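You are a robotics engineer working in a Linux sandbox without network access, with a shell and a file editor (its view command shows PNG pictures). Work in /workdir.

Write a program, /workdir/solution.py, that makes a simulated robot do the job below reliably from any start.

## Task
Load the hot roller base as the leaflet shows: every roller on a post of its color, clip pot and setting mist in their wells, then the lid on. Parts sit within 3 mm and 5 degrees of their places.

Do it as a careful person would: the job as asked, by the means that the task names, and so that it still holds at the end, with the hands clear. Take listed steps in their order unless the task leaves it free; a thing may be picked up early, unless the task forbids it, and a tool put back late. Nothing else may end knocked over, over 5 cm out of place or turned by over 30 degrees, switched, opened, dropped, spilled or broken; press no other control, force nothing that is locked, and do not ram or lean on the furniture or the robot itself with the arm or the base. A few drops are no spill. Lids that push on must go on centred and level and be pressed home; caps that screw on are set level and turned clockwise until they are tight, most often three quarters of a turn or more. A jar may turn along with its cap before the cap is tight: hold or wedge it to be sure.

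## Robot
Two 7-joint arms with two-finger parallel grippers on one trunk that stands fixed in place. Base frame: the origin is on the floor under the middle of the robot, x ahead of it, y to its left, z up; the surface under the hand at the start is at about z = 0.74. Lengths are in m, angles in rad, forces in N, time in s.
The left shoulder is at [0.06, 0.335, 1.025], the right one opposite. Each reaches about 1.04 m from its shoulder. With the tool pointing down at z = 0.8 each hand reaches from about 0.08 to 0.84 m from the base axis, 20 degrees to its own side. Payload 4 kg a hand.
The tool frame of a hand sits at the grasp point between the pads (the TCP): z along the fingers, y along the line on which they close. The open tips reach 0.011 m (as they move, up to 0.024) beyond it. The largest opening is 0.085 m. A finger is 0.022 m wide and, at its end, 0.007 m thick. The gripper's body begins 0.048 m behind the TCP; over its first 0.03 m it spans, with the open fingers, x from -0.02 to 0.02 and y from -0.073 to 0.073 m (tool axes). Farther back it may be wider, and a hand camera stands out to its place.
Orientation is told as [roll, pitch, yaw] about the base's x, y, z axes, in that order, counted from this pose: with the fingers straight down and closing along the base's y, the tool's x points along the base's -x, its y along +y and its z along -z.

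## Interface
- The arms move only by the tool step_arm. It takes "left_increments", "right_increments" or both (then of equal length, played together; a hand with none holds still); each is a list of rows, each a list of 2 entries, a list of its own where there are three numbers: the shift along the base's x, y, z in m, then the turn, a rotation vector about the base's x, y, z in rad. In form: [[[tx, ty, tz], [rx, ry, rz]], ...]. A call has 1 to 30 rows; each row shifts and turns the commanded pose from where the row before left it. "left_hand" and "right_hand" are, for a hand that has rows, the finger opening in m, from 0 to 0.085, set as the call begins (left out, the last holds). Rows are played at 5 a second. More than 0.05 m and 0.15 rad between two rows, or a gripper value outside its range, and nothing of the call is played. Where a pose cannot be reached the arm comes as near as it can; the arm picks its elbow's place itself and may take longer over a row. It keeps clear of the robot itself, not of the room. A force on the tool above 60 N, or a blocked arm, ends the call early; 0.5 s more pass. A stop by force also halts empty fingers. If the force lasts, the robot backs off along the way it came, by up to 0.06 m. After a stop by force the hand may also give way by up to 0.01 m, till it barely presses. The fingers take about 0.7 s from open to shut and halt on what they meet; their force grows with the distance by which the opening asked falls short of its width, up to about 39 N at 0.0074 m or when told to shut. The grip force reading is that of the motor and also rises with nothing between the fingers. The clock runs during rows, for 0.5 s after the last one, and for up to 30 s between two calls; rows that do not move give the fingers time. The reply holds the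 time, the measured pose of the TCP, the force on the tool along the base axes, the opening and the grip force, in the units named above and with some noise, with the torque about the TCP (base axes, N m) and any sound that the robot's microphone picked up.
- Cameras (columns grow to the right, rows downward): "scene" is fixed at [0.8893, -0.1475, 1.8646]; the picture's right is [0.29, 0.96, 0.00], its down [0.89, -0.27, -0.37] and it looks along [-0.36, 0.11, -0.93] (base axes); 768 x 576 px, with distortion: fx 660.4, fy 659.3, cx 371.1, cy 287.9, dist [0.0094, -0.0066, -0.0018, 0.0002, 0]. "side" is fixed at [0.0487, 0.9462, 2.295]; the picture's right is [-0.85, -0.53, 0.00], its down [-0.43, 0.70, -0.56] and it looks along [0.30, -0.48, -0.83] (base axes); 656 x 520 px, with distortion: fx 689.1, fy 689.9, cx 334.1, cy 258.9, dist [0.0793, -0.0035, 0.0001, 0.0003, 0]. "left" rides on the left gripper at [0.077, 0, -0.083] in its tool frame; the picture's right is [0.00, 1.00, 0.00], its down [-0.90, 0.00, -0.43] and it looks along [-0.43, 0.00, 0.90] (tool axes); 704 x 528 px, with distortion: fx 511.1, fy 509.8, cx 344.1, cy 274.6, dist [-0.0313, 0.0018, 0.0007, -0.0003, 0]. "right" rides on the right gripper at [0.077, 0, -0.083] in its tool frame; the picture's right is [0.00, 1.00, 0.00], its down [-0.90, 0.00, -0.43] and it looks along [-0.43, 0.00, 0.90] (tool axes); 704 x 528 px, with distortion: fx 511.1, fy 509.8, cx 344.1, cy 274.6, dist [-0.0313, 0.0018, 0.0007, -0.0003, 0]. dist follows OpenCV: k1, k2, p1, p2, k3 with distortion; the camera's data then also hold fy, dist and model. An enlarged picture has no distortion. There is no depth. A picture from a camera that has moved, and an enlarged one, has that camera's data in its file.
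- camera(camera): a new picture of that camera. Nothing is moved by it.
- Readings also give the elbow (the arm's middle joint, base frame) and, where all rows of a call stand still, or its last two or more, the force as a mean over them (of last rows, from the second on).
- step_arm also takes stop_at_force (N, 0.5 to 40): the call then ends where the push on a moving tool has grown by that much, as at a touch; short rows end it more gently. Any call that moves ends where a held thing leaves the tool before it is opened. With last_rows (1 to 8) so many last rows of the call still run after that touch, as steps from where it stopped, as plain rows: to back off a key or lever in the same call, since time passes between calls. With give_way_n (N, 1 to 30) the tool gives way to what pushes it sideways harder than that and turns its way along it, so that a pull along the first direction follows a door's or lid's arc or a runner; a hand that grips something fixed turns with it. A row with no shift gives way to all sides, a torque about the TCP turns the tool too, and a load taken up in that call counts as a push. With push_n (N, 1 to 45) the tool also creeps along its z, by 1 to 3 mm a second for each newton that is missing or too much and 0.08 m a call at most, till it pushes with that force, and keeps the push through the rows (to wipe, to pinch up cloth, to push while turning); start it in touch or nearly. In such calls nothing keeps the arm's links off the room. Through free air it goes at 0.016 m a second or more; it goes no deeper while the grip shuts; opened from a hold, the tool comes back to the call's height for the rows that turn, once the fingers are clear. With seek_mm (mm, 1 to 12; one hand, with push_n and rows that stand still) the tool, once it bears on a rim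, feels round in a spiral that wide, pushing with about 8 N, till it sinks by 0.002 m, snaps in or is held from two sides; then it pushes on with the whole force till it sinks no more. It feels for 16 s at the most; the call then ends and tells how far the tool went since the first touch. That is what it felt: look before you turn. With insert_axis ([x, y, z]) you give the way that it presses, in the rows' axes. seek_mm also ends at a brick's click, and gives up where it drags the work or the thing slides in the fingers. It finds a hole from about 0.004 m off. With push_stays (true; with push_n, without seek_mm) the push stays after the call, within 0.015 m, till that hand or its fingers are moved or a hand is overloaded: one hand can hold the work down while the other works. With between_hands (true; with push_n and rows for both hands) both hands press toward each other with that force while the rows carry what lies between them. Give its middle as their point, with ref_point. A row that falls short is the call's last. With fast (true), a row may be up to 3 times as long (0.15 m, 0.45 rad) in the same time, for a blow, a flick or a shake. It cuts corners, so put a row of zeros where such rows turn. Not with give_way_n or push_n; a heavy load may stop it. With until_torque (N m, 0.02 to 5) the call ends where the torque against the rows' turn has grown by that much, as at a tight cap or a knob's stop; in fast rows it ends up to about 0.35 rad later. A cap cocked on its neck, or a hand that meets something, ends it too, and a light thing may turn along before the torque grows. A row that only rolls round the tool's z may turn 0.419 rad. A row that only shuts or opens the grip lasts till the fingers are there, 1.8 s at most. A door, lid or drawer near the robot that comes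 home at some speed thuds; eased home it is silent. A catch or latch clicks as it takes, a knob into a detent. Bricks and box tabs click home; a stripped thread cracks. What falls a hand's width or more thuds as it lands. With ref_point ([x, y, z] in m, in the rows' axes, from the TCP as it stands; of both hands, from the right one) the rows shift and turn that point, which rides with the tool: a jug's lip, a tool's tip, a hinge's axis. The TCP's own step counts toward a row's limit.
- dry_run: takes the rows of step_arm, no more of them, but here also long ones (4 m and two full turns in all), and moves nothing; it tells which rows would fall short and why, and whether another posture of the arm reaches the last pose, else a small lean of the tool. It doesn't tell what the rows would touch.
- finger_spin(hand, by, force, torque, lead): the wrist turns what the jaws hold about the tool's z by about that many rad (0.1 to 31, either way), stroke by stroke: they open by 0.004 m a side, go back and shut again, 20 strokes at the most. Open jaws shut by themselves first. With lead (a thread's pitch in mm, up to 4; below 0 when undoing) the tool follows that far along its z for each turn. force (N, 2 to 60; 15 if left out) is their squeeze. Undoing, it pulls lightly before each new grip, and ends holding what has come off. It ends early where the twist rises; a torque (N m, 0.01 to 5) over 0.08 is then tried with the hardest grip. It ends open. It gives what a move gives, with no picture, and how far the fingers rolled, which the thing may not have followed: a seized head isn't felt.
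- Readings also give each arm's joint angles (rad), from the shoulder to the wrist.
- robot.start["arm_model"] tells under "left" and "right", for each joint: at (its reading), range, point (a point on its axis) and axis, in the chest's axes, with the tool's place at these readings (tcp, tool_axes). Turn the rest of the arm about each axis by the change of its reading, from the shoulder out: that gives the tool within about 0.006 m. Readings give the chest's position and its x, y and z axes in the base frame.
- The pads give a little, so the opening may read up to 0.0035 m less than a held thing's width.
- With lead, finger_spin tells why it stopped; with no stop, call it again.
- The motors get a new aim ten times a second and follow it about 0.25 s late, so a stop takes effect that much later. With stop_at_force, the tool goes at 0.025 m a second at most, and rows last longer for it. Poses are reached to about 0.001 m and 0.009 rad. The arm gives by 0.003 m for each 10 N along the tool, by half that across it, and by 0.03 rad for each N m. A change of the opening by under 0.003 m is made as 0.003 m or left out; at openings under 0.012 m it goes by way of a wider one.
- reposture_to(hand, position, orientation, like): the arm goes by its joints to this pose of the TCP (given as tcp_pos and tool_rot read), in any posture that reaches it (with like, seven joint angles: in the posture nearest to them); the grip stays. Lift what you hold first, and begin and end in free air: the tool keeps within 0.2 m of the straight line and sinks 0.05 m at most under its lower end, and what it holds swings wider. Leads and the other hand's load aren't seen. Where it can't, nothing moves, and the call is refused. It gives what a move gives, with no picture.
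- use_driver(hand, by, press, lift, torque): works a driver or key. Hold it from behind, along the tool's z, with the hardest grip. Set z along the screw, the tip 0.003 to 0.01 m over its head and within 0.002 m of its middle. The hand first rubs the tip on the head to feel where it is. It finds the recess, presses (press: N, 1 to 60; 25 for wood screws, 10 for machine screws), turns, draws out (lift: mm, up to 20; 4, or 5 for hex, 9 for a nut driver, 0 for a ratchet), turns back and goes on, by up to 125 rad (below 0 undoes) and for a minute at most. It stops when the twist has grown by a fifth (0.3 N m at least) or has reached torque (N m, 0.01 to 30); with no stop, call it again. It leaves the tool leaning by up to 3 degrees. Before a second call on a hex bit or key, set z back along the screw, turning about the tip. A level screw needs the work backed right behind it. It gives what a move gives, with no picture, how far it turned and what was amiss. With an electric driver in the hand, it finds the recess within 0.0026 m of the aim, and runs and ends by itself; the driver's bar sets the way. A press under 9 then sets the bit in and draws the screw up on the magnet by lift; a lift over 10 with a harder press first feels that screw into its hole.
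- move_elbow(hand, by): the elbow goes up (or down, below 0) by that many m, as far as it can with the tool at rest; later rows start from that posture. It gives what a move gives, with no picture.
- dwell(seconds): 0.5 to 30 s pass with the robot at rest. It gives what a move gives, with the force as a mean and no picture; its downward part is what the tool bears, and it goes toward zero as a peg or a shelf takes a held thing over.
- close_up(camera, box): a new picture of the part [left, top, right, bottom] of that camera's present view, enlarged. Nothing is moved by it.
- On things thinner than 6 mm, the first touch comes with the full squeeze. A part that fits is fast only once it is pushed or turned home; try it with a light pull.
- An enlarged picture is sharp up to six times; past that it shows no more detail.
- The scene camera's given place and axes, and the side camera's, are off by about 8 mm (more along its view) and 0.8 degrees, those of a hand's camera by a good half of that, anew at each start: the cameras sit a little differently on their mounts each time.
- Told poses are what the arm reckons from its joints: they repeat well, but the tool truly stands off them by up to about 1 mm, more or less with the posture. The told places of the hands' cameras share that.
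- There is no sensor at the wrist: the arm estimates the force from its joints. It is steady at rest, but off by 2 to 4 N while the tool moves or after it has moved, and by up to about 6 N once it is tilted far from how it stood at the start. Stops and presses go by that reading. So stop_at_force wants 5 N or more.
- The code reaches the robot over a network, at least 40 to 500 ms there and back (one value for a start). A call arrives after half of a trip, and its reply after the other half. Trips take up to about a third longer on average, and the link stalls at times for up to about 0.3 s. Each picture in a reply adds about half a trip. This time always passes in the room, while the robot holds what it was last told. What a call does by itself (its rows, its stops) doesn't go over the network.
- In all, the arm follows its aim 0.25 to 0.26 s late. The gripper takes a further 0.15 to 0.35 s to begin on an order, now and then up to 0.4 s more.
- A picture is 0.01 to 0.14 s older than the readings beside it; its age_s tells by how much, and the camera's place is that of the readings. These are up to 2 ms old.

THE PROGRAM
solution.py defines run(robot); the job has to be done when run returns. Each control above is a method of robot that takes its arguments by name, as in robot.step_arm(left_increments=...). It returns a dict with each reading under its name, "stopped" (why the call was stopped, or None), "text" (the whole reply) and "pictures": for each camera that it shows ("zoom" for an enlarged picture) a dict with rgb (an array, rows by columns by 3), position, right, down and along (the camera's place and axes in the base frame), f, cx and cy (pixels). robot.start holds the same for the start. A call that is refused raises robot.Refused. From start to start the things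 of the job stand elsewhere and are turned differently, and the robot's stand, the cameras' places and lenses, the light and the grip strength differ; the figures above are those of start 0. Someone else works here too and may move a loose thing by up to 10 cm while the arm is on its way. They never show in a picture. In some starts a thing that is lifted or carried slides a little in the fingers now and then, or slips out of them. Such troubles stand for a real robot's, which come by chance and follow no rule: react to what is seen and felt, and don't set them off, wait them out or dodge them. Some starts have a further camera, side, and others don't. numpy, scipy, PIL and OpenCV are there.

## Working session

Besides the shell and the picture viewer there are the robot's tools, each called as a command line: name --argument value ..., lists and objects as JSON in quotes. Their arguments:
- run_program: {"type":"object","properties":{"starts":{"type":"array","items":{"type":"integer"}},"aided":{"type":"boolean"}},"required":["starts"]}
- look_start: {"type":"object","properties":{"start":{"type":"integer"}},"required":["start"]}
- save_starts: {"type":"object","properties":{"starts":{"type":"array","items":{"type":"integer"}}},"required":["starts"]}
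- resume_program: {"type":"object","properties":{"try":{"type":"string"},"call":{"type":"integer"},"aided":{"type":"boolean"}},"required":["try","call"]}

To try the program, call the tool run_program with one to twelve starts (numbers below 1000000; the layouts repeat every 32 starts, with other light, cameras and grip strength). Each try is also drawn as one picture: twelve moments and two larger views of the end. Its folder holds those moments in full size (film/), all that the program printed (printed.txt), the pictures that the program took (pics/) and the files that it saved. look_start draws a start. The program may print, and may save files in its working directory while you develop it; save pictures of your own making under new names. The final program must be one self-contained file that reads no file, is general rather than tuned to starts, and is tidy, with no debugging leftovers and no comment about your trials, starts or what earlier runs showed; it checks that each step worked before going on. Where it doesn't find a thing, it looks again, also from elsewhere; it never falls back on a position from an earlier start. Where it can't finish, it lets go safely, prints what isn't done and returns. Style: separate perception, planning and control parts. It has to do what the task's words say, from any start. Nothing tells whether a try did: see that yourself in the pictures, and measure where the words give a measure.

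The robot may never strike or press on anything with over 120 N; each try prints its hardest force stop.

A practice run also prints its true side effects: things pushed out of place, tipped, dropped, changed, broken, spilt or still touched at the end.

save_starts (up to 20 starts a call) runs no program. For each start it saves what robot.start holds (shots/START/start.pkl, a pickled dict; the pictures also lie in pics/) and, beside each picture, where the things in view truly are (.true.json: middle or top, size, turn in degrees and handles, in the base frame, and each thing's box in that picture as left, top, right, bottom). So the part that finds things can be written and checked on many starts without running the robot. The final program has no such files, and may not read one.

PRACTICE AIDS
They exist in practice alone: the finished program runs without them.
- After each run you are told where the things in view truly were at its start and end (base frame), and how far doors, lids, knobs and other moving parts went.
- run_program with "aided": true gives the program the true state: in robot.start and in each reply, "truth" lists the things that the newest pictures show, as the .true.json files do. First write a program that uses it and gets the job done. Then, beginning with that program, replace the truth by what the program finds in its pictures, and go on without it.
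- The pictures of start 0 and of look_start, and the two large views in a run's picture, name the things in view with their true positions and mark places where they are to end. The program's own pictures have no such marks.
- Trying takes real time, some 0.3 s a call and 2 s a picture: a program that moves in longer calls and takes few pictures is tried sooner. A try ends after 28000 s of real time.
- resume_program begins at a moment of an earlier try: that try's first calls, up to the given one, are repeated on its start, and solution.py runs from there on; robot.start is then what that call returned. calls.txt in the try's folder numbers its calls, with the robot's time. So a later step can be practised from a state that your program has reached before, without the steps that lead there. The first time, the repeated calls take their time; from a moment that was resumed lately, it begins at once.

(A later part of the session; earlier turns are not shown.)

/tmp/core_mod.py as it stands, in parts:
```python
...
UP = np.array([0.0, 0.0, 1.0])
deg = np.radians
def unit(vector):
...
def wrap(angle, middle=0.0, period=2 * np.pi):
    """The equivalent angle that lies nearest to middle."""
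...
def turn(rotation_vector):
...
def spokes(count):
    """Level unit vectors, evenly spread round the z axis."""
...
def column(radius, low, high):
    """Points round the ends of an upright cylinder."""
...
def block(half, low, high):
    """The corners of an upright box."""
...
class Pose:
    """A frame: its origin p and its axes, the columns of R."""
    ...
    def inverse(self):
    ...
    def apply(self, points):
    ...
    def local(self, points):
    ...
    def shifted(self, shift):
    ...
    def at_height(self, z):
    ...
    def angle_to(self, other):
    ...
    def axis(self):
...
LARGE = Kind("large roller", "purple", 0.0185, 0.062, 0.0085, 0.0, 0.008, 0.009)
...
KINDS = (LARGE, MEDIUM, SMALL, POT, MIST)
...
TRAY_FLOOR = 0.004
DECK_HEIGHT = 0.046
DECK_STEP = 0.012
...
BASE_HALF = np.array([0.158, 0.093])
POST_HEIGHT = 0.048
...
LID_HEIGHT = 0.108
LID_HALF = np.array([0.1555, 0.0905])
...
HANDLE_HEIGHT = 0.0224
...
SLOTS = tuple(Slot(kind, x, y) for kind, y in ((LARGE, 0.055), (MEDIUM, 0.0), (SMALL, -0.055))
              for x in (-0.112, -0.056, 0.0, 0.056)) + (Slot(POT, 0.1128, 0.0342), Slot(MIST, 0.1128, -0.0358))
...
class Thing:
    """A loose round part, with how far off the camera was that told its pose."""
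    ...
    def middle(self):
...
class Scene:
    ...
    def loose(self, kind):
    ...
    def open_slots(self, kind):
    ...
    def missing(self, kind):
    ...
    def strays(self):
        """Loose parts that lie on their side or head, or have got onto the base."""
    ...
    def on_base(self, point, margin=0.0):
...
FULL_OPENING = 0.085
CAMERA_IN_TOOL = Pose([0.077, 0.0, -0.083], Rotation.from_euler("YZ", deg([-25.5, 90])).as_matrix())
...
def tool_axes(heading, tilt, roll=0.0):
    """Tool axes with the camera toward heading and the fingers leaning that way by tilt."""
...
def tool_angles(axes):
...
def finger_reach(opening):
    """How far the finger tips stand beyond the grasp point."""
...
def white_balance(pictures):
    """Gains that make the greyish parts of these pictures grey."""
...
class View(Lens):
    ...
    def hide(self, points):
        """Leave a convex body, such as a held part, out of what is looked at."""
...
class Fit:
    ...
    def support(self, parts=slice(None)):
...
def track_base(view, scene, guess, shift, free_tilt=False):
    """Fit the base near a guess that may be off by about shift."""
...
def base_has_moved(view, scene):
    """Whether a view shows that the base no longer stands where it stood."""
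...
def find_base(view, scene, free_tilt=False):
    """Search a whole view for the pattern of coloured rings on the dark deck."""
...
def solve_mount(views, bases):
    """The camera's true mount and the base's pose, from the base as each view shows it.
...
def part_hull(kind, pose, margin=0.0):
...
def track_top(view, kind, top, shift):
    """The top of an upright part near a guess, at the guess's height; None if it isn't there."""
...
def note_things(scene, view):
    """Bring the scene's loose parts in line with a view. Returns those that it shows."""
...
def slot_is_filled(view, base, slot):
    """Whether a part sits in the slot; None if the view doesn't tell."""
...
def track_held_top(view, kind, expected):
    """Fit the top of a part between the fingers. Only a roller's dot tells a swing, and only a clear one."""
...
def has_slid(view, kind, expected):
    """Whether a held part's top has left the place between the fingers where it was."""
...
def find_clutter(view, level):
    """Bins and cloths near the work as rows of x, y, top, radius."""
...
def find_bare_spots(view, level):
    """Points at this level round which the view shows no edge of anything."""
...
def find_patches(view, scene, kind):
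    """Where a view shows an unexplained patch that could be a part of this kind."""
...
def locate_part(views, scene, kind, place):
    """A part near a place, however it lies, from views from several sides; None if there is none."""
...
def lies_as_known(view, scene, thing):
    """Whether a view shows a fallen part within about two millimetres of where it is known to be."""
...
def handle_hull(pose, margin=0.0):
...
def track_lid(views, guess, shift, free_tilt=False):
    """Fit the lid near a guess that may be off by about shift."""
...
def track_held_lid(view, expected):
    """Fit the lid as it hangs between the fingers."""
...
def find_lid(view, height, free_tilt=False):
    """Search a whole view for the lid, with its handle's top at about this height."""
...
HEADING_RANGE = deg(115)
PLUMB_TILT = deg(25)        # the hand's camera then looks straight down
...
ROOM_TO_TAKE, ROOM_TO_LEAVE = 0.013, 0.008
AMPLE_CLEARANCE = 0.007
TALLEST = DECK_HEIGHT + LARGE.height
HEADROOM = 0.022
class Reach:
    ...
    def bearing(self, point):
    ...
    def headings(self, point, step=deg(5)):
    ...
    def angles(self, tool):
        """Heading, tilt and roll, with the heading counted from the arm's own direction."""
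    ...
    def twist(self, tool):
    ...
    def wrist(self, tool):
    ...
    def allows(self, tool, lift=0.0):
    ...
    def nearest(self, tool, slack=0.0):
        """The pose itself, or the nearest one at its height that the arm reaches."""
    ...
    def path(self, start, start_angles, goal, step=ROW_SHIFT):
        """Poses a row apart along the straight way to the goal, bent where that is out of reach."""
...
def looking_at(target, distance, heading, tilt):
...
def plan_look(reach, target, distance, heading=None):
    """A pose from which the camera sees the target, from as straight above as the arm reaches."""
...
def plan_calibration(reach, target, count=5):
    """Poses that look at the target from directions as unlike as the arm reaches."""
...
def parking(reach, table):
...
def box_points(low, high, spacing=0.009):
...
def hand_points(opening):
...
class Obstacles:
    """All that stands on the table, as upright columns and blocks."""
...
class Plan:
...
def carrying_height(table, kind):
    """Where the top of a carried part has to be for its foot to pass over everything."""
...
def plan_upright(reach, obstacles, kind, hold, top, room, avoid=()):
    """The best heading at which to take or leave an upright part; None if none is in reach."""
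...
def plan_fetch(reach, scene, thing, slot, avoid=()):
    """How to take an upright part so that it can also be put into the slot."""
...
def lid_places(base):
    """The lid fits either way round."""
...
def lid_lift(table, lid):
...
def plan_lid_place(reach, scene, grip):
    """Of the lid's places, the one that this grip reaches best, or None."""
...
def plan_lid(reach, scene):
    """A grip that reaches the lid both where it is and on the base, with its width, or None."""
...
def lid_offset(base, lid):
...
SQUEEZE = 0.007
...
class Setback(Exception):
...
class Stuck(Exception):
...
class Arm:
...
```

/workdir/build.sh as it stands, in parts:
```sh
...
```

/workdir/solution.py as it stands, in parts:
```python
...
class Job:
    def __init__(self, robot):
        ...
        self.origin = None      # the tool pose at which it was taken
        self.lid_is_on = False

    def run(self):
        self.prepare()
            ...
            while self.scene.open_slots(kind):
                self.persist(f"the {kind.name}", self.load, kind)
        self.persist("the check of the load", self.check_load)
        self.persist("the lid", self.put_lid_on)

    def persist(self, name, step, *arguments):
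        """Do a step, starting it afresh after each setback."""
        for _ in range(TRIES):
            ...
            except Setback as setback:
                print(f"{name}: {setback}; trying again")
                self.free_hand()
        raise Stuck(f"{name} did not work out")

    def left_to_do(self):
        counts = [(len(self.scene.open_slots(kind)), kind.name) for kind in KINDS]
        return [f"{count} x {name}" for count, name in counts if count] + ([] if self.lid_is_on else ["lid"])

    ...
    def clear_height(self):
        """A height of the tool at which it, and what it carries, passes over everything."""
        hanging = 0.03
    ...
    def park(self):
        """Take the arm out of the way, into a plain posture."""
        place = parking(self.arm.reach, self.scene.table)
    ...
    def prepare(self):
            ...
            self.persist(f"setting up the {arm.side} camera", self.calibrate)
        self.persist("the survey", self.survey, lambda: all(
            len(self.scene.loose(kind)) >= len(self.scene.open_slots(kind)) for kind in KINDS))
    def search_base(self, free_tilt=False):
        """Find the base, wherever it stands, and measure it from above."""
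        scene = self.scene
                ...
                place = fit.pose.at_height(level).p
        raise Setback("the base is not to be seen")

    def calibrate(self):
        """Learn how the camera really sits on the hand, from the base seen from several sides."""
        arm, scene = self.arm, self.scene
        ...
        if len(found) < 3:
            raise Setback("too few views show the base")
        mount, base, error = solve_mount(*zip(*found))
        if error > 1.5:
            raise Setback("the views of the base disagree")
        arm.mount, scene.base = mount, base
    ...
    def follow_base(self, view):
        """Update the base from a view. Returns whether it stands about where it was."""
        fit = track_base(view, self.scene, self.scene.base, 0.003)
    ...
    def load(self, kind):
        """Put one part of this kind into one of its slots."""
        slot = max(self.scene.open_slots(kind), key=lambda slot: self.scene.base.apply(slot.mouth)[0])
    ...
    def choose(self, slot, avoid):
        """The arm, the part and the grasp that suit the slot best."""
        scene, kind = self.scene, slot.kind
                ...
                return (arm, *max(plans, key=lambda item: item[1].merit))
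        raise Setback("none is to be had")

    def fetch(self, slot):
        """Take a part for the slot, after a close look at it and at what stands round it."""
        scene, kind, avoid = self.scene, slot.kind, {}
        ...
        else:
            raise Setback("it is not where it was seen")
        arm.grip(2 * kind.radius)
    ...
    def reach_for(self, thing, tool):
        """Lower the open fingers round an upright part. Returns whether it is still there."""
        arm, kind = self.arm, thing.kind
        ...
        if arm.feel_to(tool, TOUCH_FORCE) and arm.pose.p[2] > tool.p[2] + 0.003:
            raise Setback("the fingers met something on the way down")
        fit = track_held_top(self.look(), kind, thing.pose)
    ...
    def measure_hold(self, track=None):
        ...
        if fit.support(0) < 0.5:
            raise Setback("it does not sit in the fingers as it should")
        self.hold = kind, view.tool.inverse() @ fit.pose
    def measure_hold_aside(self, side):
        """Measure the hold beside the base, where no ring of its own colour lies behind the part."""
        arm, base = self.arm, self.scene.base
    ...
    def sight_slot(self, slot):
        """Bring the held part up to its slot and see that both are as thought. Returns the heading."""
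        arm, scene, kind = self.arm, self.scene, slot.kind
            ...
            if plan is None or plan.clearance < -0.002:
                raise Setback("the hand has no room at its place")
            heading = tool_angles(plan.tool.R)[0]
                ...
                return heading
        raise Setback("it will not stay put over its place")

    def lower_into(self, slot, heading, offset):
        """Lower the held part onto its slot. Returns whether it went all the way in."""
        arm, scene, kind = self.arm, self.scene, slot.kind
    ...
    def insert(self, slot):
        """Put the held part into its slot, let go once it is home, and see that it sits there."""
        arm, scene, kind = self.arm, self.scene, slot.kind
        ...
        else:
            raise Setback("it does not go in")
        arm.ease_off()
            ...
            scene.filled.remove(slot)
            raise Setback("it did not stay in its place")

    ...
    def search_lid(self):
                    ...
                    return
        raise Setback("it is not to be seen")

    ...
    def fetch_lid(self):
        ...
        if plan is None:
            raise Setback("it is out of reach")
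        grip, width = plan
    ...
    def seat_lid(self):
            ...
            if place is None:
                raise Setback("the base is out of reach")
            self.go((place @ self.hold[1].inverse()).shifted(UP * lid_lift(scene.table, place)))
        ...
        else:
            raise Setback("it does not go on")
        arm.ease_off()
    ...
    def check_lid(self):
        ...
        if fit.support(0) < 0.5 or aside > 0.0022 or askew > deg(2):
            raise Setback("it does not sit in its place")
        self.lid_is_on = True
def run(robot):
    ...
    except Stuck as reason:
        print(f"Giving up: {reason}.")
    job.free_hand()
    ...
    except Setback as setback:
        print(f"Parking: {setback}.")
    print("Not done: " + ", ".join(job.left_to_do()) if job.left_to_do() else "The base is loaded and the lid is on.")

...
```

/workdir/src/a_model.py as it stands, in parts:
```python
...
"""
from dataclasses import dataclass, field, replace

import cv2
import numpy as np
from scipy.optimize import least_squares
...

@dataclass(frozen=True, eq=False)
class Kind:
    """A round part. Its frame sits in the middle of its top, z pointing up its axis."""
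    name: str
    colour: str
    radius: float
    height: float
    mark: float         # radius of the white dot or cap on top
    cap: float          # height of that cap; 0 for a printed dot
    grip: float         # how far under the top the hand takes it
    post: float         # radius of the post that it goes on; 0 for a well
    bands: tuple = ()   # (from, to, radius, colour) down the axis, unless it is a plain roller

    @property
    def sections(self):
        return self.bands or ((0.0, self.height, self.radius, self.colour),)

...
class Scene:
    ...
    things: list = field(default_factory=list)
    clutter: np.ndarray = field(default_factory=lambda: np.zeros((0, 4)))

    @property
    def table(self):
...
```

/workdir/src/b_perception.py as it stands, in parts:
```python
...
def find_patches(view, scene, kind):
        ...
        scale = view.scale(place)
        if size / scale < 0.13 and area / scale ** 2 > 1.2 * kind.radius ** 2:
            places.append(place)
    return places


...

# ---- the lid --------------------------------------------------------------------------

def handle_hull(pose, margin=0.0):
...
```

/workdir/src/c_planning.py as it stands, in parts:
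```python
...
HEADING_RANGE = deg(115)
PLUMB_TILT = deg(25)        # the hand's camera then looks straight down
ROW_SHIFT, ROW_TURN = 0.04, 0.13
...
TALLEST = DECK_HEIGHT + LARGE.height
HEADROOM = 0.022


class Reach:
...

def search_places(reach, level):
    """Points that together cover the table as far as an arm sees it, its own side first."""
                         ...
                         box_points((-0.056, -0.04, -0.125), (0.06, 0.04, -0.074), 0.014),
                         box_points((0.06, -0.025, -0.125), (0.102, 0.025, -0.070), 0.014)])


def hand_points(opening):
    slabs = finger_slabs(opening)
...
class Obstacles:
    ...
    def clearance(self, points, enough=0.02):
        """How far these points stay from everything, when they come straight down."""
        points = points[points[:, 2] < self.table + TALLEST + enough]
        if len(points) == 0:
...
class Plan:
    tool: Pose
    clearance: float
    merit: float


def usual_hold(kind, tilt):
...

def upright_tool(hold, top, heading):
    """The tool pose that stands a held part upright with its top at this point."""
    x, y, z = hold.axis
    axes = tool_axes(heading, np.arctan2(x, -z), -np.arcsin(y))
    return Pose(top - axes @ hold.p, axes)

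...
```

View /workdir/dev/t.png

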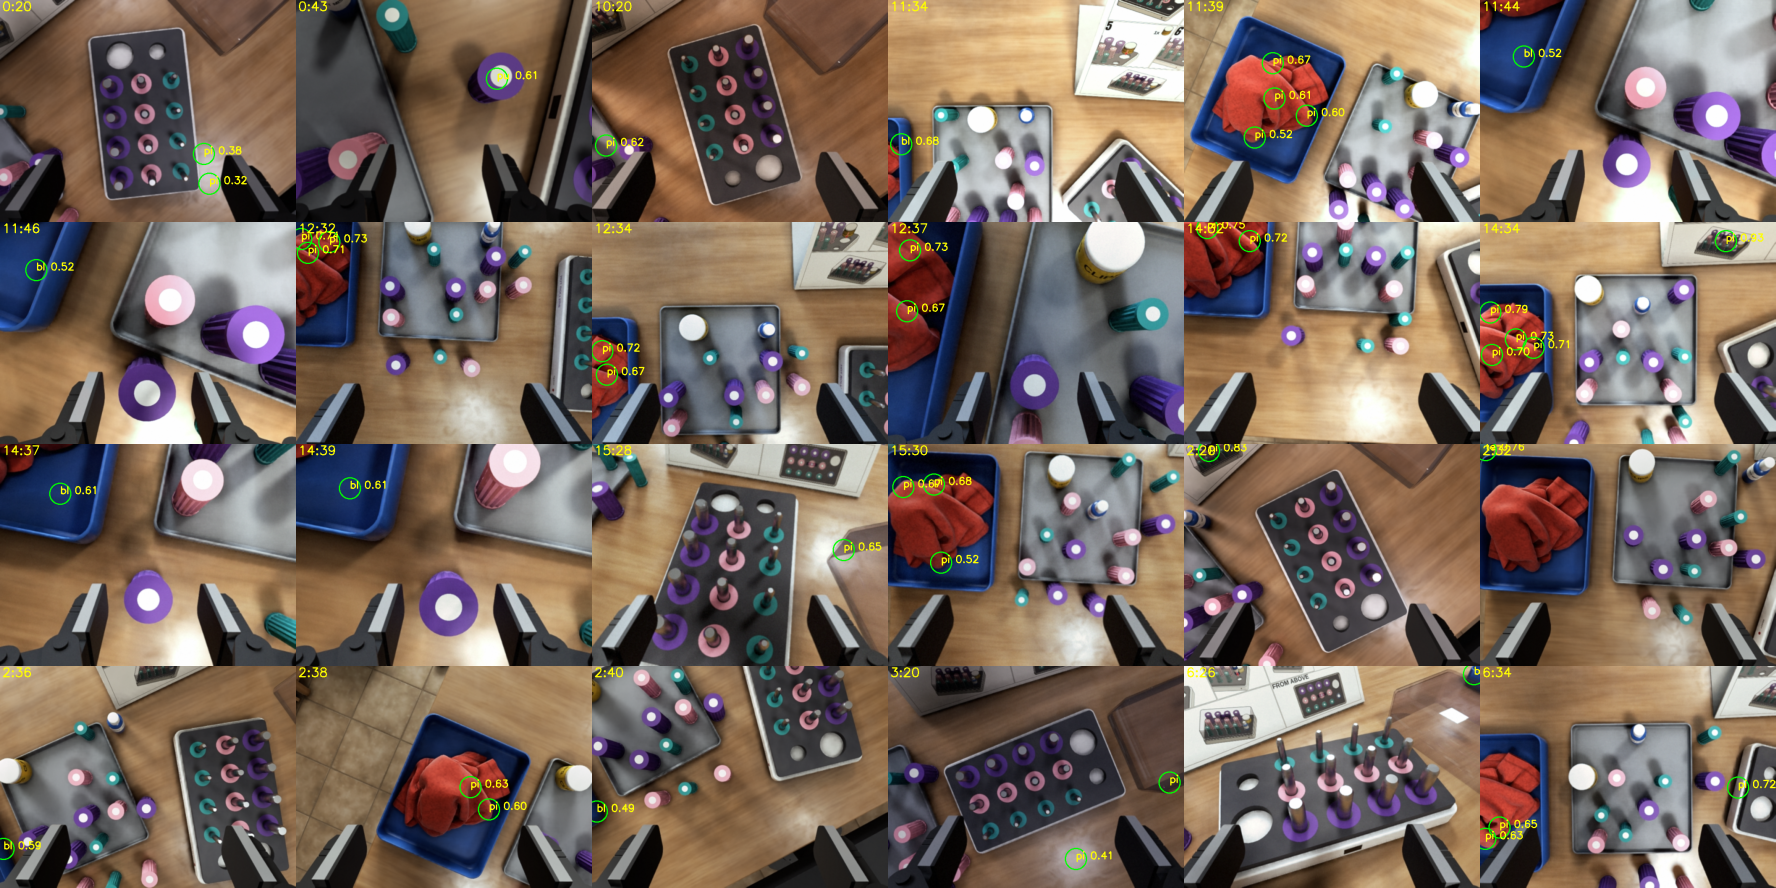

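```bash
cd /workdir; python3 - <<'E'
import sys; sys.path.insert(0,'dev'); from ed import *
sub(A,'''@dataclass
class Scene:''','''@dataclass
class Load:
    """What a hand carries: a round part, or the lid if it is of no kind."""
    kind: Kind
    hold: Pose      # in the tool's frame
    origin: Pose    # where it was taken from

    def hull(self, tool):
        """Points round it, when the tool is at this pose."""
        if self.kind is None:
            return (tool @ self.hold).apply(block(LID_HALF, -LID_HEIGHT, -HANDLE_HEIGHT))
        return (tool @ self.hold).apply(column(self.kind.radius, -self.kind.height, 0))


@dataclass
class Scene:''')
sub(A,'''    clutter: np.ndarray = field(default_factory=lambda: np.zeros((0, 4)))
''','''    clutter: np.ndarray = field(default_factory=lambda: np.zeros((0, 4)))
    back: float = np.inf    # how far ahead the set is laid out; the leaflet stands behind it
''')
sub(B,'''        if size / scale < 0.13 and area / scale ** 2 > 1.2 * kind.radius ** 2:
            places.append(place)''','''        cluttered = np.any(np.linalg.norm(scene.clutter[:, :2] - place[:2], axis=1) < 0.012)
        if size / scale < 0.13 and area / scale ** 2 > 1.2 * kind.radius ** 2 and not cluttered:
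            places.append(place)''')
sub(B,'''            places.append(place)
    return places
''','''            places.append(place)
    return [place for place in places if place[0] < scene.back + 0.08]
''')
# ---------------- planning
sub(C,"PLUMB_TILT = deg(25) ","TILT_RANGE = deg([-35, 78])\nPLUMB_TILT = deg(25) ")
sub(C,'''def search_places(''','''def plan_views(reach, scene, target, distance, count=3):
    """Poses that look at the target from places as far apart as the arm reaches."""
    poses = [looking_at(target, distance + farther, reach.bearing(target) + heading, tilt)
             for heading in deg([0, -30, 30, -60, 60, -90, 90]) for tilt in deg([-8, 5, 25, 42, 57])
             for farther in (0, 0.04)]
    poses = [pose for pose in poses if reach.allows(pose) and pose.p[0] < scene.back
             and pose.p[2] > scene.table + TALLEST + HEADROOM + 0.03]
    if len(poses) < count:
        return []
    eyes = np.array([unit(pose.apply(CAMERA_IN_TOOL.p) - target) for pose in poses])
    apart = np.linalg.norm(eyes[:, None] - eyes, axis=-1)
    chosen = list(np.unravel_index(apart.argmax(), apart.shape))
    while len(chosen) < count:
        chosen.append(apart[chosen].min(0).argmax())
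    return sorted((poses[index] for index in chosen), key=lambda pose: reach.angles(pose)[0])


def search_places(''')
sub(C,'''                         box_points((0.06, -0.025, -0.125), (0.102, 0.025, -0.070), 0.014)])''',
'''                         box_points((0.06, -0.025, -0.125), (0.102, 0.025, -0.070), 0.014),
                         *(column(0.056, z, z - 0.02) for z in np.arange(-0.14, -0.35, -0.04))])''')
sub(C,'''def upright_tool(hold, top, heading):
    """The tool pose that stands a held part upright with its top at this point."""
    x, y, z = hold.axis
    axes = tool_axes(heading, np.arctan2(x, -z), -np.arcsin(y))
''','''def standing_tilt(hold):
    """The tool's tilt at which a held part is upright."""
    return np.arctan2(hold.axis[0], -hold.axis[2])


def upright_tool(hold, top, heading):
    """The tool pose that stands a held part upright with its top at this point."""
    axes = tool_axes(heading, standing_tilt(hold), -np.arcsin(hold.axis[1]))
''')
sub(C,'''    clearance: float
    merit: float
''','''    clearance: float
    merit: float
    width: float = None     # of what the fingers close on
''')
sub(C,'''# ---- the lid --------------------------------------------------------------------------
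''','''# ---- standing a fallen part up again --------------------------------------------------

def can_tilt(tilt):
    return TILT_RANGE[0] - 0.02 < tilt < TILT_RANGE[1]


def can_stand(hold):
    """Whether the hand can stand a part up without taking a new grip."""
    return abs(hold.axis[1]) < 0.5 and can_tilt(standing_tilt(hold))


def way_out(tool):
    """The steepest way up that leaves a part midway between the open pads."""
    return unit(UP - tool.R[2, 1] * tool.R[:, 1])


def grasps_of(thing, floor):
    """Tool poses that close across a part or on its ends, each with the width and the length of contact."""
    kind, pose = thing.kind, thing.pose
    ways = [(closing, 2 * kind.radius, np.linspace(kind.cap + 0.01, kind.height - 0.012, 3))
            for closing in spokes(32) @ pose.R.T]
    ways += [(side * pose.axis, kind.height, [kind.height / 2]) for side in (1, -1)]
    core = pose.apply(-np.outer(np.arange(kind.cap + 0.002, kind.height - 0.001, 0.002), UP))
    for closing, width, depths in ways:
        if abs(closing[2]) > np.sin(deg(24)):
            continue
        tip, points = finger_reach(width), hand_points(width + 0.004)
        for tilt in deg(np.arange(-35, 66, 5)):
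            axes = tool_axes(np.arctan2(closing[0], -closing[1]), tilt, -np.arcsin(closing[2]))
            lowest = (points @ axes[2]).min()
            for depth in depths:
                tool = Pose(pose.apply(-UP * depth) - (tip - 0.012) * axes[:, 2], axes)
                tool = tool.shifted(way_out(tool) * max(floor + 0.002 - tool.p[2] - lowest, 0) / way_out(tool)[2])
                x, _, z = tool.local(core).T
                contact = 0.002 * np.sum((np.abs(x) < 0.011) & (z < tip - 0.003) & (z > tip - 0.035))
                if contact > 0.011 and tool.local(part_hull(kind, pose))[:, 2].min() > -0.044:
                    yield tool, width, contact


def plan_set_down(reach, scene, load, spots):
    """How to put a part on one of the spots: upright, or else lying so that the next grip can stand it up."""
    obstacles, hold, upright = Obstacles(scene), load.hold, can_stand(load.hold)
    if abs(hold.axis[1]) > 0.5:
        tilts = [PLUMB_TILT]
    else:
        tilts = [tilt for tilt in wrap(standing_tilt(hold) - deg([0] if upright else [90, -90])) if can_tilt(tilt)]
    hand = hand_points(2 * load.kind.radius + ROOM_TO_TAKE if abs(hold.axis[1]) < 0.5 else FULL_OPENING)
    plans = []
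    for tilt, spot in product(tilts, spots):
        for heading in reach.headings(spot, deg(11.5)):
            tool = upright_tool(hold, spot, heading) if upright else Pose(spot, tool_axes(heading, tilt))
            hull = load.hull(tool)
            tool = tool.shifted([*(spot - hull.mean(0))[:2], spot[2] - hull[:, 2].min()])
            points = np.vstack([tool.apply(hand), load.hull(tool)])
            drop = max(spot[2] - points[:, 2].min(), 0)
            if drop > (0 if upright else 0.012) + 1e-6 or not reach.allows(tool, 0.16):
                continue
            clearance = obstacles.clearance(points)
            away = (tool @ hold).axis @ unit((spot - reach.shoulder) * [1, 1, 0])
            cramped = max(0.40 - np.linalg.norm(reach.wrist(tool)), 0)
            merit = clearance - drop + 0.015 * away - 0.003 * reach.twist(tool) - 0.1 * cramped
            plans.append(Plan(tool.shifted(UP * drop), clearance, merit))
    return max((plan for plan in plans if plan.clearance > 0.005), key=lambda plan: plan.merit, default=None)


def choose_spots(reach, scene, bare, count=14):
    """Of the bare spots, a spread of those within easy reach that have room round them."""
    obstacles = Obstacles(scene)
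    bare = [spot for spot in bare if 0.38 < np.linalg.norm((spot - reach.shoulder)[:2]) < 0.60
            and 0.39 < spot[0] < scene.back - 0.05]
    rooms = [(obstacles.clearance(spot[None], 0.1), spot) for spot in bare]
    spots = []
    for room, spot in sorted(rooms, key=lambda item: -item[0]):
        if room > 0.045 and all(np.linalg.norm(spot - other) > 0.05 for other in spots):
            spots.append(spot)
    return spots[:count]


def plan_rescue(reach, scene, thing, spots, avoid):
    """How to take a fallen part so that it can be put down on one of the spots; None if there is no way."""
    obstacles, floor, plans = Obstacles(scene, thing), scene.floor(thing.middle), []
    for tool, width, contact in grasps_of(thing, floor):
        if reach.twist(tool) > HEADING_RANGE or not reach.allows(tool, 0.16):
            continue
        points = tool.apply(hand_points(width + ROOM_TO_LEAVE))
        points[:, 2] = np.maximum(points[:, 2], floor + AMPLE_CLEARANCE)
        clearance = min(obstacles.clearance(points + way_out(tool) * back) for back in (0, APPROACH))
        hold = tool.inverse() @ thing.pose
        _, tilt, roll = tool_angles(tool.R)
        effort = abs(tilt) + 2 * abs(roll) + (abs(standing_tilt(hold)) * 1.2 if can_stand(hold) else 3.0)
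        tried = sum(tool.angle_to(other) < deg(20) and np.linalg.norm(tool.p - other.p) < 0.012 for other in avoid)
        merit = min(clearance, AMPLE_CLEARANCE) + 0.1 * min(contact, 0.022) - 0.003 * effort - 0.005 * tried
        plans.append(Plan(tool, clearance, merit + 0.02 * hold.p @ hold.axis * -1, width))
    others = replace(scene, things=[other for other in scene.things if other is not thing])
    failed = []
    for plan in sorted((plan for plan in plans if plan.clearance > -0.001), key=lambda plan: -plan.merit):
        load = Load(thing.kind, plan.tool.inverse() @ thing.pose, thing.pose)
        if not any(load.hold.axis @ axis > np.cos(deg(8)) for axis in failed):
            if plan_set_down(reach, others, load, spots):
                return plan
            failed.append(load.hold.axis)
    return None


# ---- the lid --------------------------------------------------------------------------
''')
sub(C,"merit + 0.02 * hold.p @ hold.axis * -1, width","merit - 0.02 * hold.p @ hold.axis, width")
sub(C,"HEADROOM = 0.022\n","HEADROOM = 0.022\nAPPROACH = 0.03\n")
sub(C,"def hand_points(opening):","@lru_cache\ndef hand_points(opening):")
sub(A,"from dataclasses import dataclass, field, replace\n","from dataclasses import dataclass, field, replace\nfrom functools import lru_cache\nfrom itertools import product\n")
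sub(C,"points = points[points[:, 2] < self.table + TALLEST + enough]","points = points[points[:, 2] < self.table + TALLEST + enough]")
E
cat > src/e_job.py <<'E'


# ======================================================================================
# The job
# ======================================================================================

TRIES = 8
TOUCH_FORCE = 8.0
SEATING_FORCE = 14.0
HOVER = 0.06
STAND_OFF = 0.05
OVERVIEW = 0.40


class Job:
    def __init__(self, robot):
        self.arms = [Arm(robot, side) for side in ("left", "right")]
        self.arm = None         # the one that is at work; the other is parked
        self.scene = Scene()
        self.load = None        # what that arm carries
        self.mishap = None      # where a part was lost, or would not go in
        self.tried = []         # tool poses at which a fallen part was not got hold of
        self.lid_is_on = False

    def run(self):
        self.prepare()
        for _ in range(3):
            for kind in KINDS:
                while self.scene.open_slots(kind):
                    self.persist(f"the {kind.name}", self.put_in, kind)
            self.persist("the check of the load", self.inspect_base)
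            if len(self.scene.filled) == len(SLOTS):
                self.persist("the lid", self.put_lid_on)
                return
        raise Stuck("the parts do not stay in the base")

    def persist(self, name, step, *arguments):
        """Do a step, starting it afresh after each setback."""
        for _ in range(TRIES):
            try:
                return step(*arguments)
            except Setback as setback:
                print(f"{name}: {setback}; trying again")
                self.free_hand()
        raise Stuck(f"{name} did not work out")

    def left_to_do(self):
        counts = [(len(self.scene.open_slots(kind)), kind.name) for kind in KINDS]
        return [f"{count} x {name}" for count, name in counts if count] + ([] if self.lid_is_on else ["lid"])

    # ---- getting about ----------------------------------------------------------------

    def clear_height(self, *goals):
        """A height of the tool at which it, and what it carries, passes over everything."""
        hanging = [0.03]
        if self.arm.gripped:
            hanging += [tool.p[2] - self.load.hull(tool)[:, 2].min() for tool in (self.arm.pose, *goals)]
        return self.scene.table + TALLEST + HEADROOM + max(hanging)

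    def go(self, goal, opening=None):
        self.arm.travel(goal, self.clear_height(goal), opening)

    def park(self):
        """Take the arm out of the way, into a plain posture."""
        place = parking(self.arm.reach, self.scene.table)
        if self.arm.pose.p[2] < place.p[2] - 0.05:
            self.arm.rise(self.clear_height())
            self.arm.rise(place.p[2])
        self.arm.unwind(place)

    def use(self, arm):
        if self.arm is not arm or arm.wound_up:
            self.park()
        self.arm = arm

    def both_arms(self):
        """The arm that is at work, then the other."""
        return sorted(self.arms, key=lambda arm: arm is not self.arm)

    def look(self):
        view = self.arm.look()
        if self.arm.gripped:
            kind, pose = self.load.kind, view.tool @ self.load.hold
            view.hide(handle_hull(pose, 0.002) if kind is None else part_hull(kind, pose, 0.001))
        return view

    def look_from(self, pose):
        self.go(pose)
        return self.look()

    def look_at(self, target, distance=OVERVIEW, heading=None):
        return self.look_from(plan_look(self.arm.reach, target, distance, heading))

    def look_round(self, target, distance):
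        """Views of the target from several sides; none if no arm gets round it."""
        for arm in self.both_arms():
            poses = plan_views(arm.reach, self.scene, target, distance)
            if poses:
                self.use(arm)
                return [self.look_from(pose) for pose in poses]
        return []

    def close_on(self, kind, pose, width):
        """Grip what stands between the fingers, and lift it clear."""
        self.arm.grip(width)
        self.load = Load(kind, self.arm.pose.inverse() @ pose, pose)
        self.arm.rise(self.clear_height(), step=0.025)

    def put_down(self, tool):
        """Lower the load until it rests, about at this pose of the tool, and let go of it."""
        self.go(tool.shifted(UP * 0.02))
        self.arm.feel_to(tool.shifted(-UP * 0.008), TOUCH_FORCE)
        self.let_go()

    def let_go(self):
        self.arm.ease_off()
        self.arm.release(self.arm.gripped + ROOM_TO_LEAVE)
        self.load = None

    def free_hand(self):
        """Put back what the hand still holds, and lift the hand clear."""
        arm, load = self.arm, self.load
        if load and load.kind:
            self.mishap = arm.pose.p
        try:
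            if arm.gripped:
                self.put_down(load.origin @ load.hold.inverse())
                if load.kind and load.origin.lean < deg(5):
                    self.scene.things.append(Thing(load.kind, load.origin))
        except Setback as setback:
            print(f"putting it back: {setback}")
        try:
            if self.load:
                self.load = None
                arm.release(arm.gap + SQUEEZE + ROOM_TO_LEAVE)
            arm.rise(self.clear_height())
        except Setback as setback:
            print(f"lifting the hand: {setback}")

    # ---- finding things ---------------------------------------------------------------

    def prepare(self):
        """Clear the view, set up both cameras on the base, and find the lid and the loose parts."""
        scene = self.scene
        for self.arm in self.arms:
            self.persist("parking", self.park)
        self.persist("setting up the right camera", self.calibrate, self.arms[1])
        self.persist("looking for the lid", self.search_lid)
        self.persist("setting up the left camera", self.calibrate, self.arms[0])
        self.persist("the survey", self.survey)
        laid_out = [*scene.base.apply(block(BASE_HALF, 0, 0)), *(thing.pose.p for thing in scene.things)]
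        scene.back = max(point[0] for point in laid_out)

    def search_base(self, free_tilt=False):
        """Find the base, wherever it stands, and measure it from above."""
        scene = self.scene
        level = scene.table + DECK_HEIGHT
        places = sorted(search_places(self.arm.reach, level), key=lambda place: abs(place[1]) + abs(place[0] - 0.6))
        for place in ([] if scene.base is None else [scene.base.p]) + places:
            for _ in range(3):
                view = self.look_at(place)
                if free_tilt:
                    self.arm.gains = white_balance([view.picture])
                    view = self.arm.view_of(view.picture)
                fit = find_base(view, scene, free_tilt)
                if fit is None:
                    break
                if np.linalg.norm((fit.pose.p - place)[:2]) < 0.07:
                    scene.base = Pose.level([*fit.pose.p[:2], level], fit.pose.yaw)
                    return
                place = fit.pose.at_height(level).p
        raise Setback("the base is not to be seen")

    def calibrate(self, arm):
        """Learn how the camera really sits on the hand, from the base seen from several sides."""
        self.use(arm)
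        scene, arm.mount = self.scene, np.zeros(6)
        self.search_base(free_tilt=True)
        views = [self.look_from(pose) for pose in plan_calibration(arm.reach, scene.base.p)]
        arm.gains = white_balance([view.picture for view in views])
        views = [arm.view_of(view.picture) for view in views]
        found = [(view, find_base(view, scene, free_tilt=True)) for view in views]
        found = [(view, fit.pose) for view, fit in found if fit and fit.hits.sum() > 150]
        if len(found) < 3:
            raise Setback("too few views show the base")
        mount, base, error = solve_mount(*zip(*found))
        if error > 1.5:
            raise Setback("the views of the base disagree")
        arm.mount, scene.base = mount, base

    def sweep(self, *first):
        """Look over the table, place by place, noting what stands there. Yields each view."""
        scene = self.scene
        for arm in self.both_arms():
            for place in [*first, *search_places(arm.reach, scene.table + LARGE.height)]:
                self.use(arm)
                view = self.look_at(place)
                note_things(scene, view)
                scene.clutter = np.vstack([scene.clutter, find_clutter(view, scene.table)])
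                yield view
            first = ()

    def survey(self):
        for _ in self.sweep():
            if not any(map(self.scene.missing, KINDS)):
                return

    def search_parts(self, near, enough):
        """Look for the parts that are missing, standing or fallen, until enough have been found."""
        scene, examined = self.scene, []
        for view in self.sweep(near):
            for kind in filter(scene.missing, KINDS):
                places = [place for place in find_patches(view, scene, kind)
                          if not any(kind is other and np.linalg.norm(place - seen) < 0.03 for other, seen in examined)]
                for place in sorted(places, key=lambda place: np.linalg.norm(place - near))[:3]:
                    if scene.missing(kind) and not enough():
                        examined.append((kind, place))
                        self.examine(self.look_round(place, 0.29), kind, place)
            if enough():
                return

    def examine(self, views, kind, place):
        """Add the part that the views show near a place to the scene, if there is one."""
        for view in views:
            note_things(self.scene, view)
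        thing = locate_part(views, self.scene, kind, place) if views else None
        if thing:
            self.scene.things.append(thing)

    def follow_base(self, view):
        """Update the base from a view. Returns whether it stands about where it was."""
        fit = track_base(view, self.scene, self.scene.base, 0.003)
        if fit.support() < 0.5 or fit.hits.sum() < 30:
            return False
        self.scene.base = fit.pose
        return True

    def inspect_base(self):
        """See from several sides which slots are filled, and whether anything lies between them."""
        scene = self.scene
        views = self.look_round(scene.base.p + UP * POST_HEIGHT, 0.31)
        if not any([self.follow_base(view) for view in views]):
            self.search_base()
            raise Setback("the base has been moved")
        for slot in SLOTS:
            votes = [slot_is_filled(view, scene.base, slot) for view in views]
            if votes.count(True) > votes.count(False):
                scene.filled.add(slot)
            elif votes.count(False) > votes.count(True):
                scene.filled.discard(slot)
        for kind, view in product(KINDS, views):
            for place in find_patches(view, scene, kind)[:3]:
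                if scene.on_base(place):
                    self.examine(views, kind, place)

    # ---- parts that have fallen -------------------------------------------------------

    def put_in_order(self, kind):
        """After a mishap find every part and stand it up; see to it that one of this kind is at hand."""
        scene = self.scene
        for _ in range(10):
            if self.mishap is not None:
                near = np.array([*self.mishap[:2], scene.table + LARGE.radius])
                if scene.on_base(near, 0.08):
                    self.inspect_base()
                if any(map(scene.missing, KINDS)):
                    self.search_parts(near, lambda: not any(map(scene.missing, KINDS)))
                self.mishap = None
            elif scene.strays():
                self.rescue(max(scene.strays(), key=lambda thing: thing.middle[2]))
            elif scene.open_slots(kind) and not scene.loose(kind):
                self.search_parts(scene.base.p, lambda: scene.loose(kind))
                if not scene.loose(kind):
                    self.mishap = scene.base.p
                    raise Setback("none is to be found")
            else:
                return
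        raise Setback("the fallen parts will not stand")

    def rescue(self, thing):
        """Pick up a fallen part and put it down on a bare spot, upright if this grip allows it."""
        scene, kind = self.scene, thing.kind
        self.mishap = thing.middle
        for arm in self.both_arms():
            self.use(arm)
            spots = self.find_spots()
            plan = plan_rescue(arm.reach, scene, thing, spots, self.tried)
            if plan:
                break
        try:
            if plan is None:
                raise Setback("the hand cannot get at a fallen part")
            self.tried.append(plan.tool)
            self.reach_for_fallen(thing, plan)
        finally:
            scene.things.remove(thing)
        self.close_on(kind, thing.pose, plan.width)
        plan = plan_set_down(arm.reach, scene, self.load, spots)
        if plan is None:
            raise Setback("there is no room to put a fallen part down")
        self.mishap = self.load.hull(plan.tool).mean(0)
        self.put_down(plan.tool)
        self.tried.clear()
        arm.rise(self.clear_height(), step=0.02)

    def find_spots(self):
        """Bare places on the table, on the working arm's side."""
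        scene, reach = self.scene, self.arm.reach
        view = self.look_at(np.array([0.50, 0.75 * reach.shoulder[1], scene.table]), 0.48)
        note_things(scene, view)
        return choose_spots(reach, scene, find_bare_spots(view, scene.table + TRAY_FLOOR))

    def reach_for_fallen(self, thing, plan):
        """Lower the open fingers round a fallen part."""
        arm, tool = self.arm, plan.tool
        before = tool.shifted(way_out(tool) * APPROACH)
        room = ROOM_TO_TAKE if plan.clearance > AMPLE_CLEARANCE - 1e-4 else ROOM_TO_LEAVE
        self.go(before.shifted(UP * 0.04), plan.width + room)
        if not lies_as_known(self.look(), self.scene, thing):
            raise Setback("a fallen part has rolled on")
        blocked = arm.feel_to(before, TOUCH_FORCE) and arm.pose.p[2] > before.p[2] + 0.003
        if not blocked and arm.feel_to(tool, TOUCH_FORCE):
            # The fingers may come to rest on the tray's rim and still reach down to the part's middle.
            blocked = arm.pose.p[2] > tool.p[2] + 0.008
            arm.ease_off()
        if blocked:
            raise Setback("the fingers met something on the way down")

    # ---- rollers, pot and mist --------------------------------------------------------

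    def put_in(self, kind):
        """Put one part of this kind into one of its slots."""
        scene = self.scene
        self.put_in_order(kind)
        if scene.open_slots(kind):
            slot = max(scene.open_slots(kind), key=lambda slot: scene.base.apply(slot.mouth)[0])
            self.fetch(slot)
            self.insert(slot)

    def choose(self, slot, avoid):
        """The arm, the part and the grasp that suit the slot best."""
        scene = self.scene
        for arm in self.both_arms():
            plans = [(thing, plan_fetch(arm.reach, scene, thing, slot, avoid.get(thing, ())))
                     for thing in scene.loose(slot.kind)]
            plans = [(thing, plan) for thing, plan in plans if plan and plan.clearance > -0.002]
            if plans:
                return (arm, *max(plans, key=lambda item: item[1].merit))
        raise Setback("none is to be had")

    def fetch(self, slot):
        """Take a part for the slot, after a close look at it and at what stands round it."""
        scene, kind, avoid = self.scene, slot.kind, {}
        opening = 2 * kind.radius + ROOM_TO_TAKE
        for _ in range(8):
            arm, thing, plan = self.choose(slot, avoid)
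            self.use(arm)
            top = thing.pose.p
            self.go(plan.tool.shifted(UP * (HOVER + kind.grip)), opening)
            if thing not in note_things(scene, self.look()):
                if len(avoid.setdefault(thing, [])) > 1 and thing in scene.things:
                    scene.things.remove(thing)
                avoid[thing].append(arm.angles[0])
                continue
            tool = plan.tool.shifted(thing.pose.p - top)
            clearance = Obstacles(scene, thing).clearance(tool.apply(hand_points(opening)))
            if (np.linalg.norm(thing.pose.p - top) < 0.008 and clearance > min(plan.clearance - 0.001, 0.003)
                    and self.reach_for(thing, tool)):
                break
        else:
            raise Setback("it is not where it was seen")
        scene.things.remove(thing)
        self.mishap = thing.middle
        self.close_on(kind, thing.pose, 2 * kind.radius)
        self.mishap = None
        self.measure_hold(track_held)

    def reach_for(self, thing, tool):
        """Lower the open fingers round an upright part. Returns whether it is still there."""
        arm, kind = self.arm, thing.kind
        arm.move(tool.shifted(UP * (kind.grip + 0.032)), step=0.02)
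        top = track_top(self.look(), kind, thing.pose.p, 0.002)
        if top is None or np.linalg.norm(top - thing.pose.p) > 0.003:
            return False
        if arm.feel_to(tool, TOUCH_FORCE) and arm.pose.p[2] > tool.p[2] + 0.003:
            raise Setback("the fingers met something on the way down")
        fit = track_held_top(self.look(), kind, thing.pose)
        if fit.support(0) < 0.5 or np.linalg.norm((fit.pose.p - thing.pose.p)[:2]) > 0.005:
            return False
        thing.pose = Pose(fit.pose.p)
        return True

    def measure_hold(self, track):
        view = self.arm.look()
        fit = track(view, self.load.kind, view.tool @ self.load.hold)
        if fit.support(0) < 0.5:
            raise Setback("it does not sit in the fingers as it should")
        self.load.hold = view.tool.inverse() @ fit.pose

    def measure_hold_aside(self, side):
        """Measure the hold beside the base, where no ring of its own colour lies behind the part."""
        arm, base = self.arm, self.scene.base
        place = base.apply([0.06 * side, 0.12 * np.sign(base.local(arm.reach.shoulder)[1]), 0])
        self.go(arm.reach.nearest(Pose([*place[:2], self.clear_height()], arm.pose.R)))
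        self.measure_hold(track_held)

    def sight_slot(self, slot):
        """Bring the held part up to its slot and see that both are as thought. Returns the heading."""
        arm, scene, kind = self.arm, self.scene, slot.kind
        confirmed = False
        for _ in range(6):
            hold, seat = self.load.hold, scene.base.apply(slot.seat)
            plan = plan_upright(arm.reach, Obstacles(scene, slot), kind, hold, seat, ROOM_TO_LEAVE)
            if plan is None or plan.clearance < -0.002:
                raise Setback("the hand has no room at its place")
            heading = tool_angles(plan.tool.R)[0]
            stand_off = turn(UP * heading) @ [-STAND_OFF, 0, carrying_height(scene.table, kind) - seat[2]]
            view = self.look_from(arm.reach.nearest(plan.tool.shifted(stand_off)))
            if not (self.follow_base(view) or confirmed):
                self.search_base()
                confirmed = np.linalg.norm(scene.base.apply(slot.seat) - seat) < 0.003
            elif has_slid(arm.view_of(view.picture), kind, view.tool @ hold):
                self.measure_hold_aside(0)
            else:
                return heading
        raise Setback("it will not stay put over its place")

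    def lower_into(self, slot, heading, offset):
        """Lower the held part onto its slot. Returns whether it went all the way in."""
        arm, scene, kind = self.arm, self.scene, slot.kind
        seat = scene.base.apply(slot.seat)
        depth = slot.entry + kind.height - slot.seat[2]
        tool = upright_tool(self.load.hold, seat + offset, heading)
        self.go(tool.shifted(UP * (carrying_height(scene.table, kind) - seat[2])))
        arm.settle(tool.shifted(UP * (depth + 0.007)))
        for force in (TOUCH_FORCE, SEATING_FORCE):
            arm.feel_to(tool.shifted(-UP * 0.004), force)
            self.measure_hold(track_held_top)
            tool = upright_tool(self.load.hold, seat + offset, heading)
            miss = (arm.pose @ self.load.hold).p - seat
            if np.linalg.norm(miss[:2]) > 0.0045 or miss[2] > depth - 0.004 and arm.force[2] > 4:
                break
            if miss[2] < 0.003:
                return not base_has_moved(self.look(), scene)
        return False

    def insert(self, slot):
        """Put the held part into its slot, let go once it is home, and see that it sits there."""
        arm, scene = self.arm, self.scene
        for attempt in range(4):
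            heading = self.sight_slot(slot)
            miss = turn(UP * (heading + self.misses * deg(137))) @ [0.002 * (attempt > 1), 0, 0]
            if self.lower_into(slot, heading, miss):
                break
            self.misses += 1
            self.measure_hold_aside((-1) ** attempt)
        else:
            raise Setback("it does not go in")
        self.let_go()
        scene.filled.add(slot)
        arm.rise(self.clear_height() + 0.01, step=0.025)
        if slot_is_filled(self.look(), scene.base, slot) is False:
            scene.filled.remove(slot)
            self.mishap = arm.pose.p
            raise Setback("it did not stay in its place")

    # ---- the lid ----------------------------------------------------------------------

    def search_lid(self):
        scene = self.scene
        heights = scene.table + LID_HEIGHT + np.array([0.0, DECK_HEIGHT - DECK_STEP])
        for arm in reversed(self.arms):
            self.use(arm)
            places = search_places(arm.reach, heights[0])
            for place in ([] if scene.lid is None else [scene.lid.p]) + places:
                view = self.look_at(place, 0.36)
                fits = [fit for fit in (find_lid(view, height) for height in heights) if fit]
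                if fits:
                    scene.lid = max(fits, key=lambda fit: fit.hits.sum()).pose
                    return
        raise Setback("it is not to be seen")

    def put_lid_on(self):
        self.search_lid()
        self.fetch_lid()
        self.seat_lid()
        self.check_lid()

    def fetch_lid(self):
        arm, scene = self.arm, self.scene
        plan = plan_lid(arm.reach, scene)
        if plan is None:
            raise Setback("it is out of reach")
        grip, width = plan
        self.go((scene.lid @ grip).shifted(UP * 0.07), width + 0.02)
        fit = track_lid([self.look()], scene.lid, 0.003)
        if fit.support(0) < 0.5:
            raise Setback("it is not where it was seen")
        scene.lid = fit.pose
        tool = scene.lid @ grip
        arm.settle(tool.shifted(UP * 0.03))
        if arm.feel_to(tool, TOUCH_FORCE) and arm.pose.p[2] > tool.p[2] + 0.003:
            raise Setback("the fingers met something on the way down")
        self.close_on(None, scene.lid, width)

    def seat_lid(self):
        arm, scene, load = self.arm, self.scene, self.load
        for _ in range(4):
            place = plan_lid_place(arm.reach, scene, load.hold.inverse())
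            if place is None:
                raise Setback("the base is out of reach")
            view = self.look_from((place @ load.hold.inverse()).shifted(UP * lid_lift(scene.table, place)))
            if not self.follow_base(view):
                self.search_base()
                continue
            for height in (0.045, 0.02):
                view = arm.look()
                load.hold = view.tool.inverse() @ track_held_lid(view, view.tool @ load.hold).pose
                self.follow_base(view)
                place = min(lid_places(scene.base), key=place.angle_to)
                tool = place @ load.hold.inverse()
                if arm.feel_to(tool.shifted(UP * height), TOUCH_FORCE) and arm.force[2] > 4:
                    break
                arm.settle(tool.shifted(UP * height), angle=0.004)
            else:
                arm.feel_to(tool.shifted(-UP * 0.004), SEATING_FORCE)
            if arm.pose.p[2] - tool.p[2] < 0.004:
                break
        else:
            raise Setback("it does not go on")
        self.let_go()
        scene.lid = place
        arm.rise(arm.pose.p[2] + 0.06, step=0.02)

    def check_lid(self):
        scene = self.scene
        view = self.look_at(scene.lid.p, 0.30, self.arm.angles[0])
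        fit = track_lid([view], scene.lid, 0.003)
        scene.lid = fit.pose
        aside, above, askew = lid_offset(scene.base, scene.lid)
        if fit.support(0) < 0.5 or aside > 0.0022 or askew > deg(2):
            raise Setback("it does not sit in its place")
        self.lid_is_on = True


def run(robot):
    job = Job(robot)
    try:
        job.run()
    except Stuck as reason:
        print(f"Giving up: {reason}.")
    job.free_hand()
    try:
        job.park()
    except Setback as setback:
        print(f"Parking: {setback}.")
    print("Not done: " + ", ".join(job.left_to_do()) if job.left_to_do() else "The base is loaded and the lid is on.")
E
python3 - <<'E'
import sys; sys.path.insert(0,'/workdir/dev'); from ed import *
sub(E,"        self.lid_is_on = False\n\n    def run","        self.misses = 0         # how often a part has missed its slot\n        self.lid_is_on = False\n\n    def run")
E
./build.sh dev
```

```text
2241 lines
```

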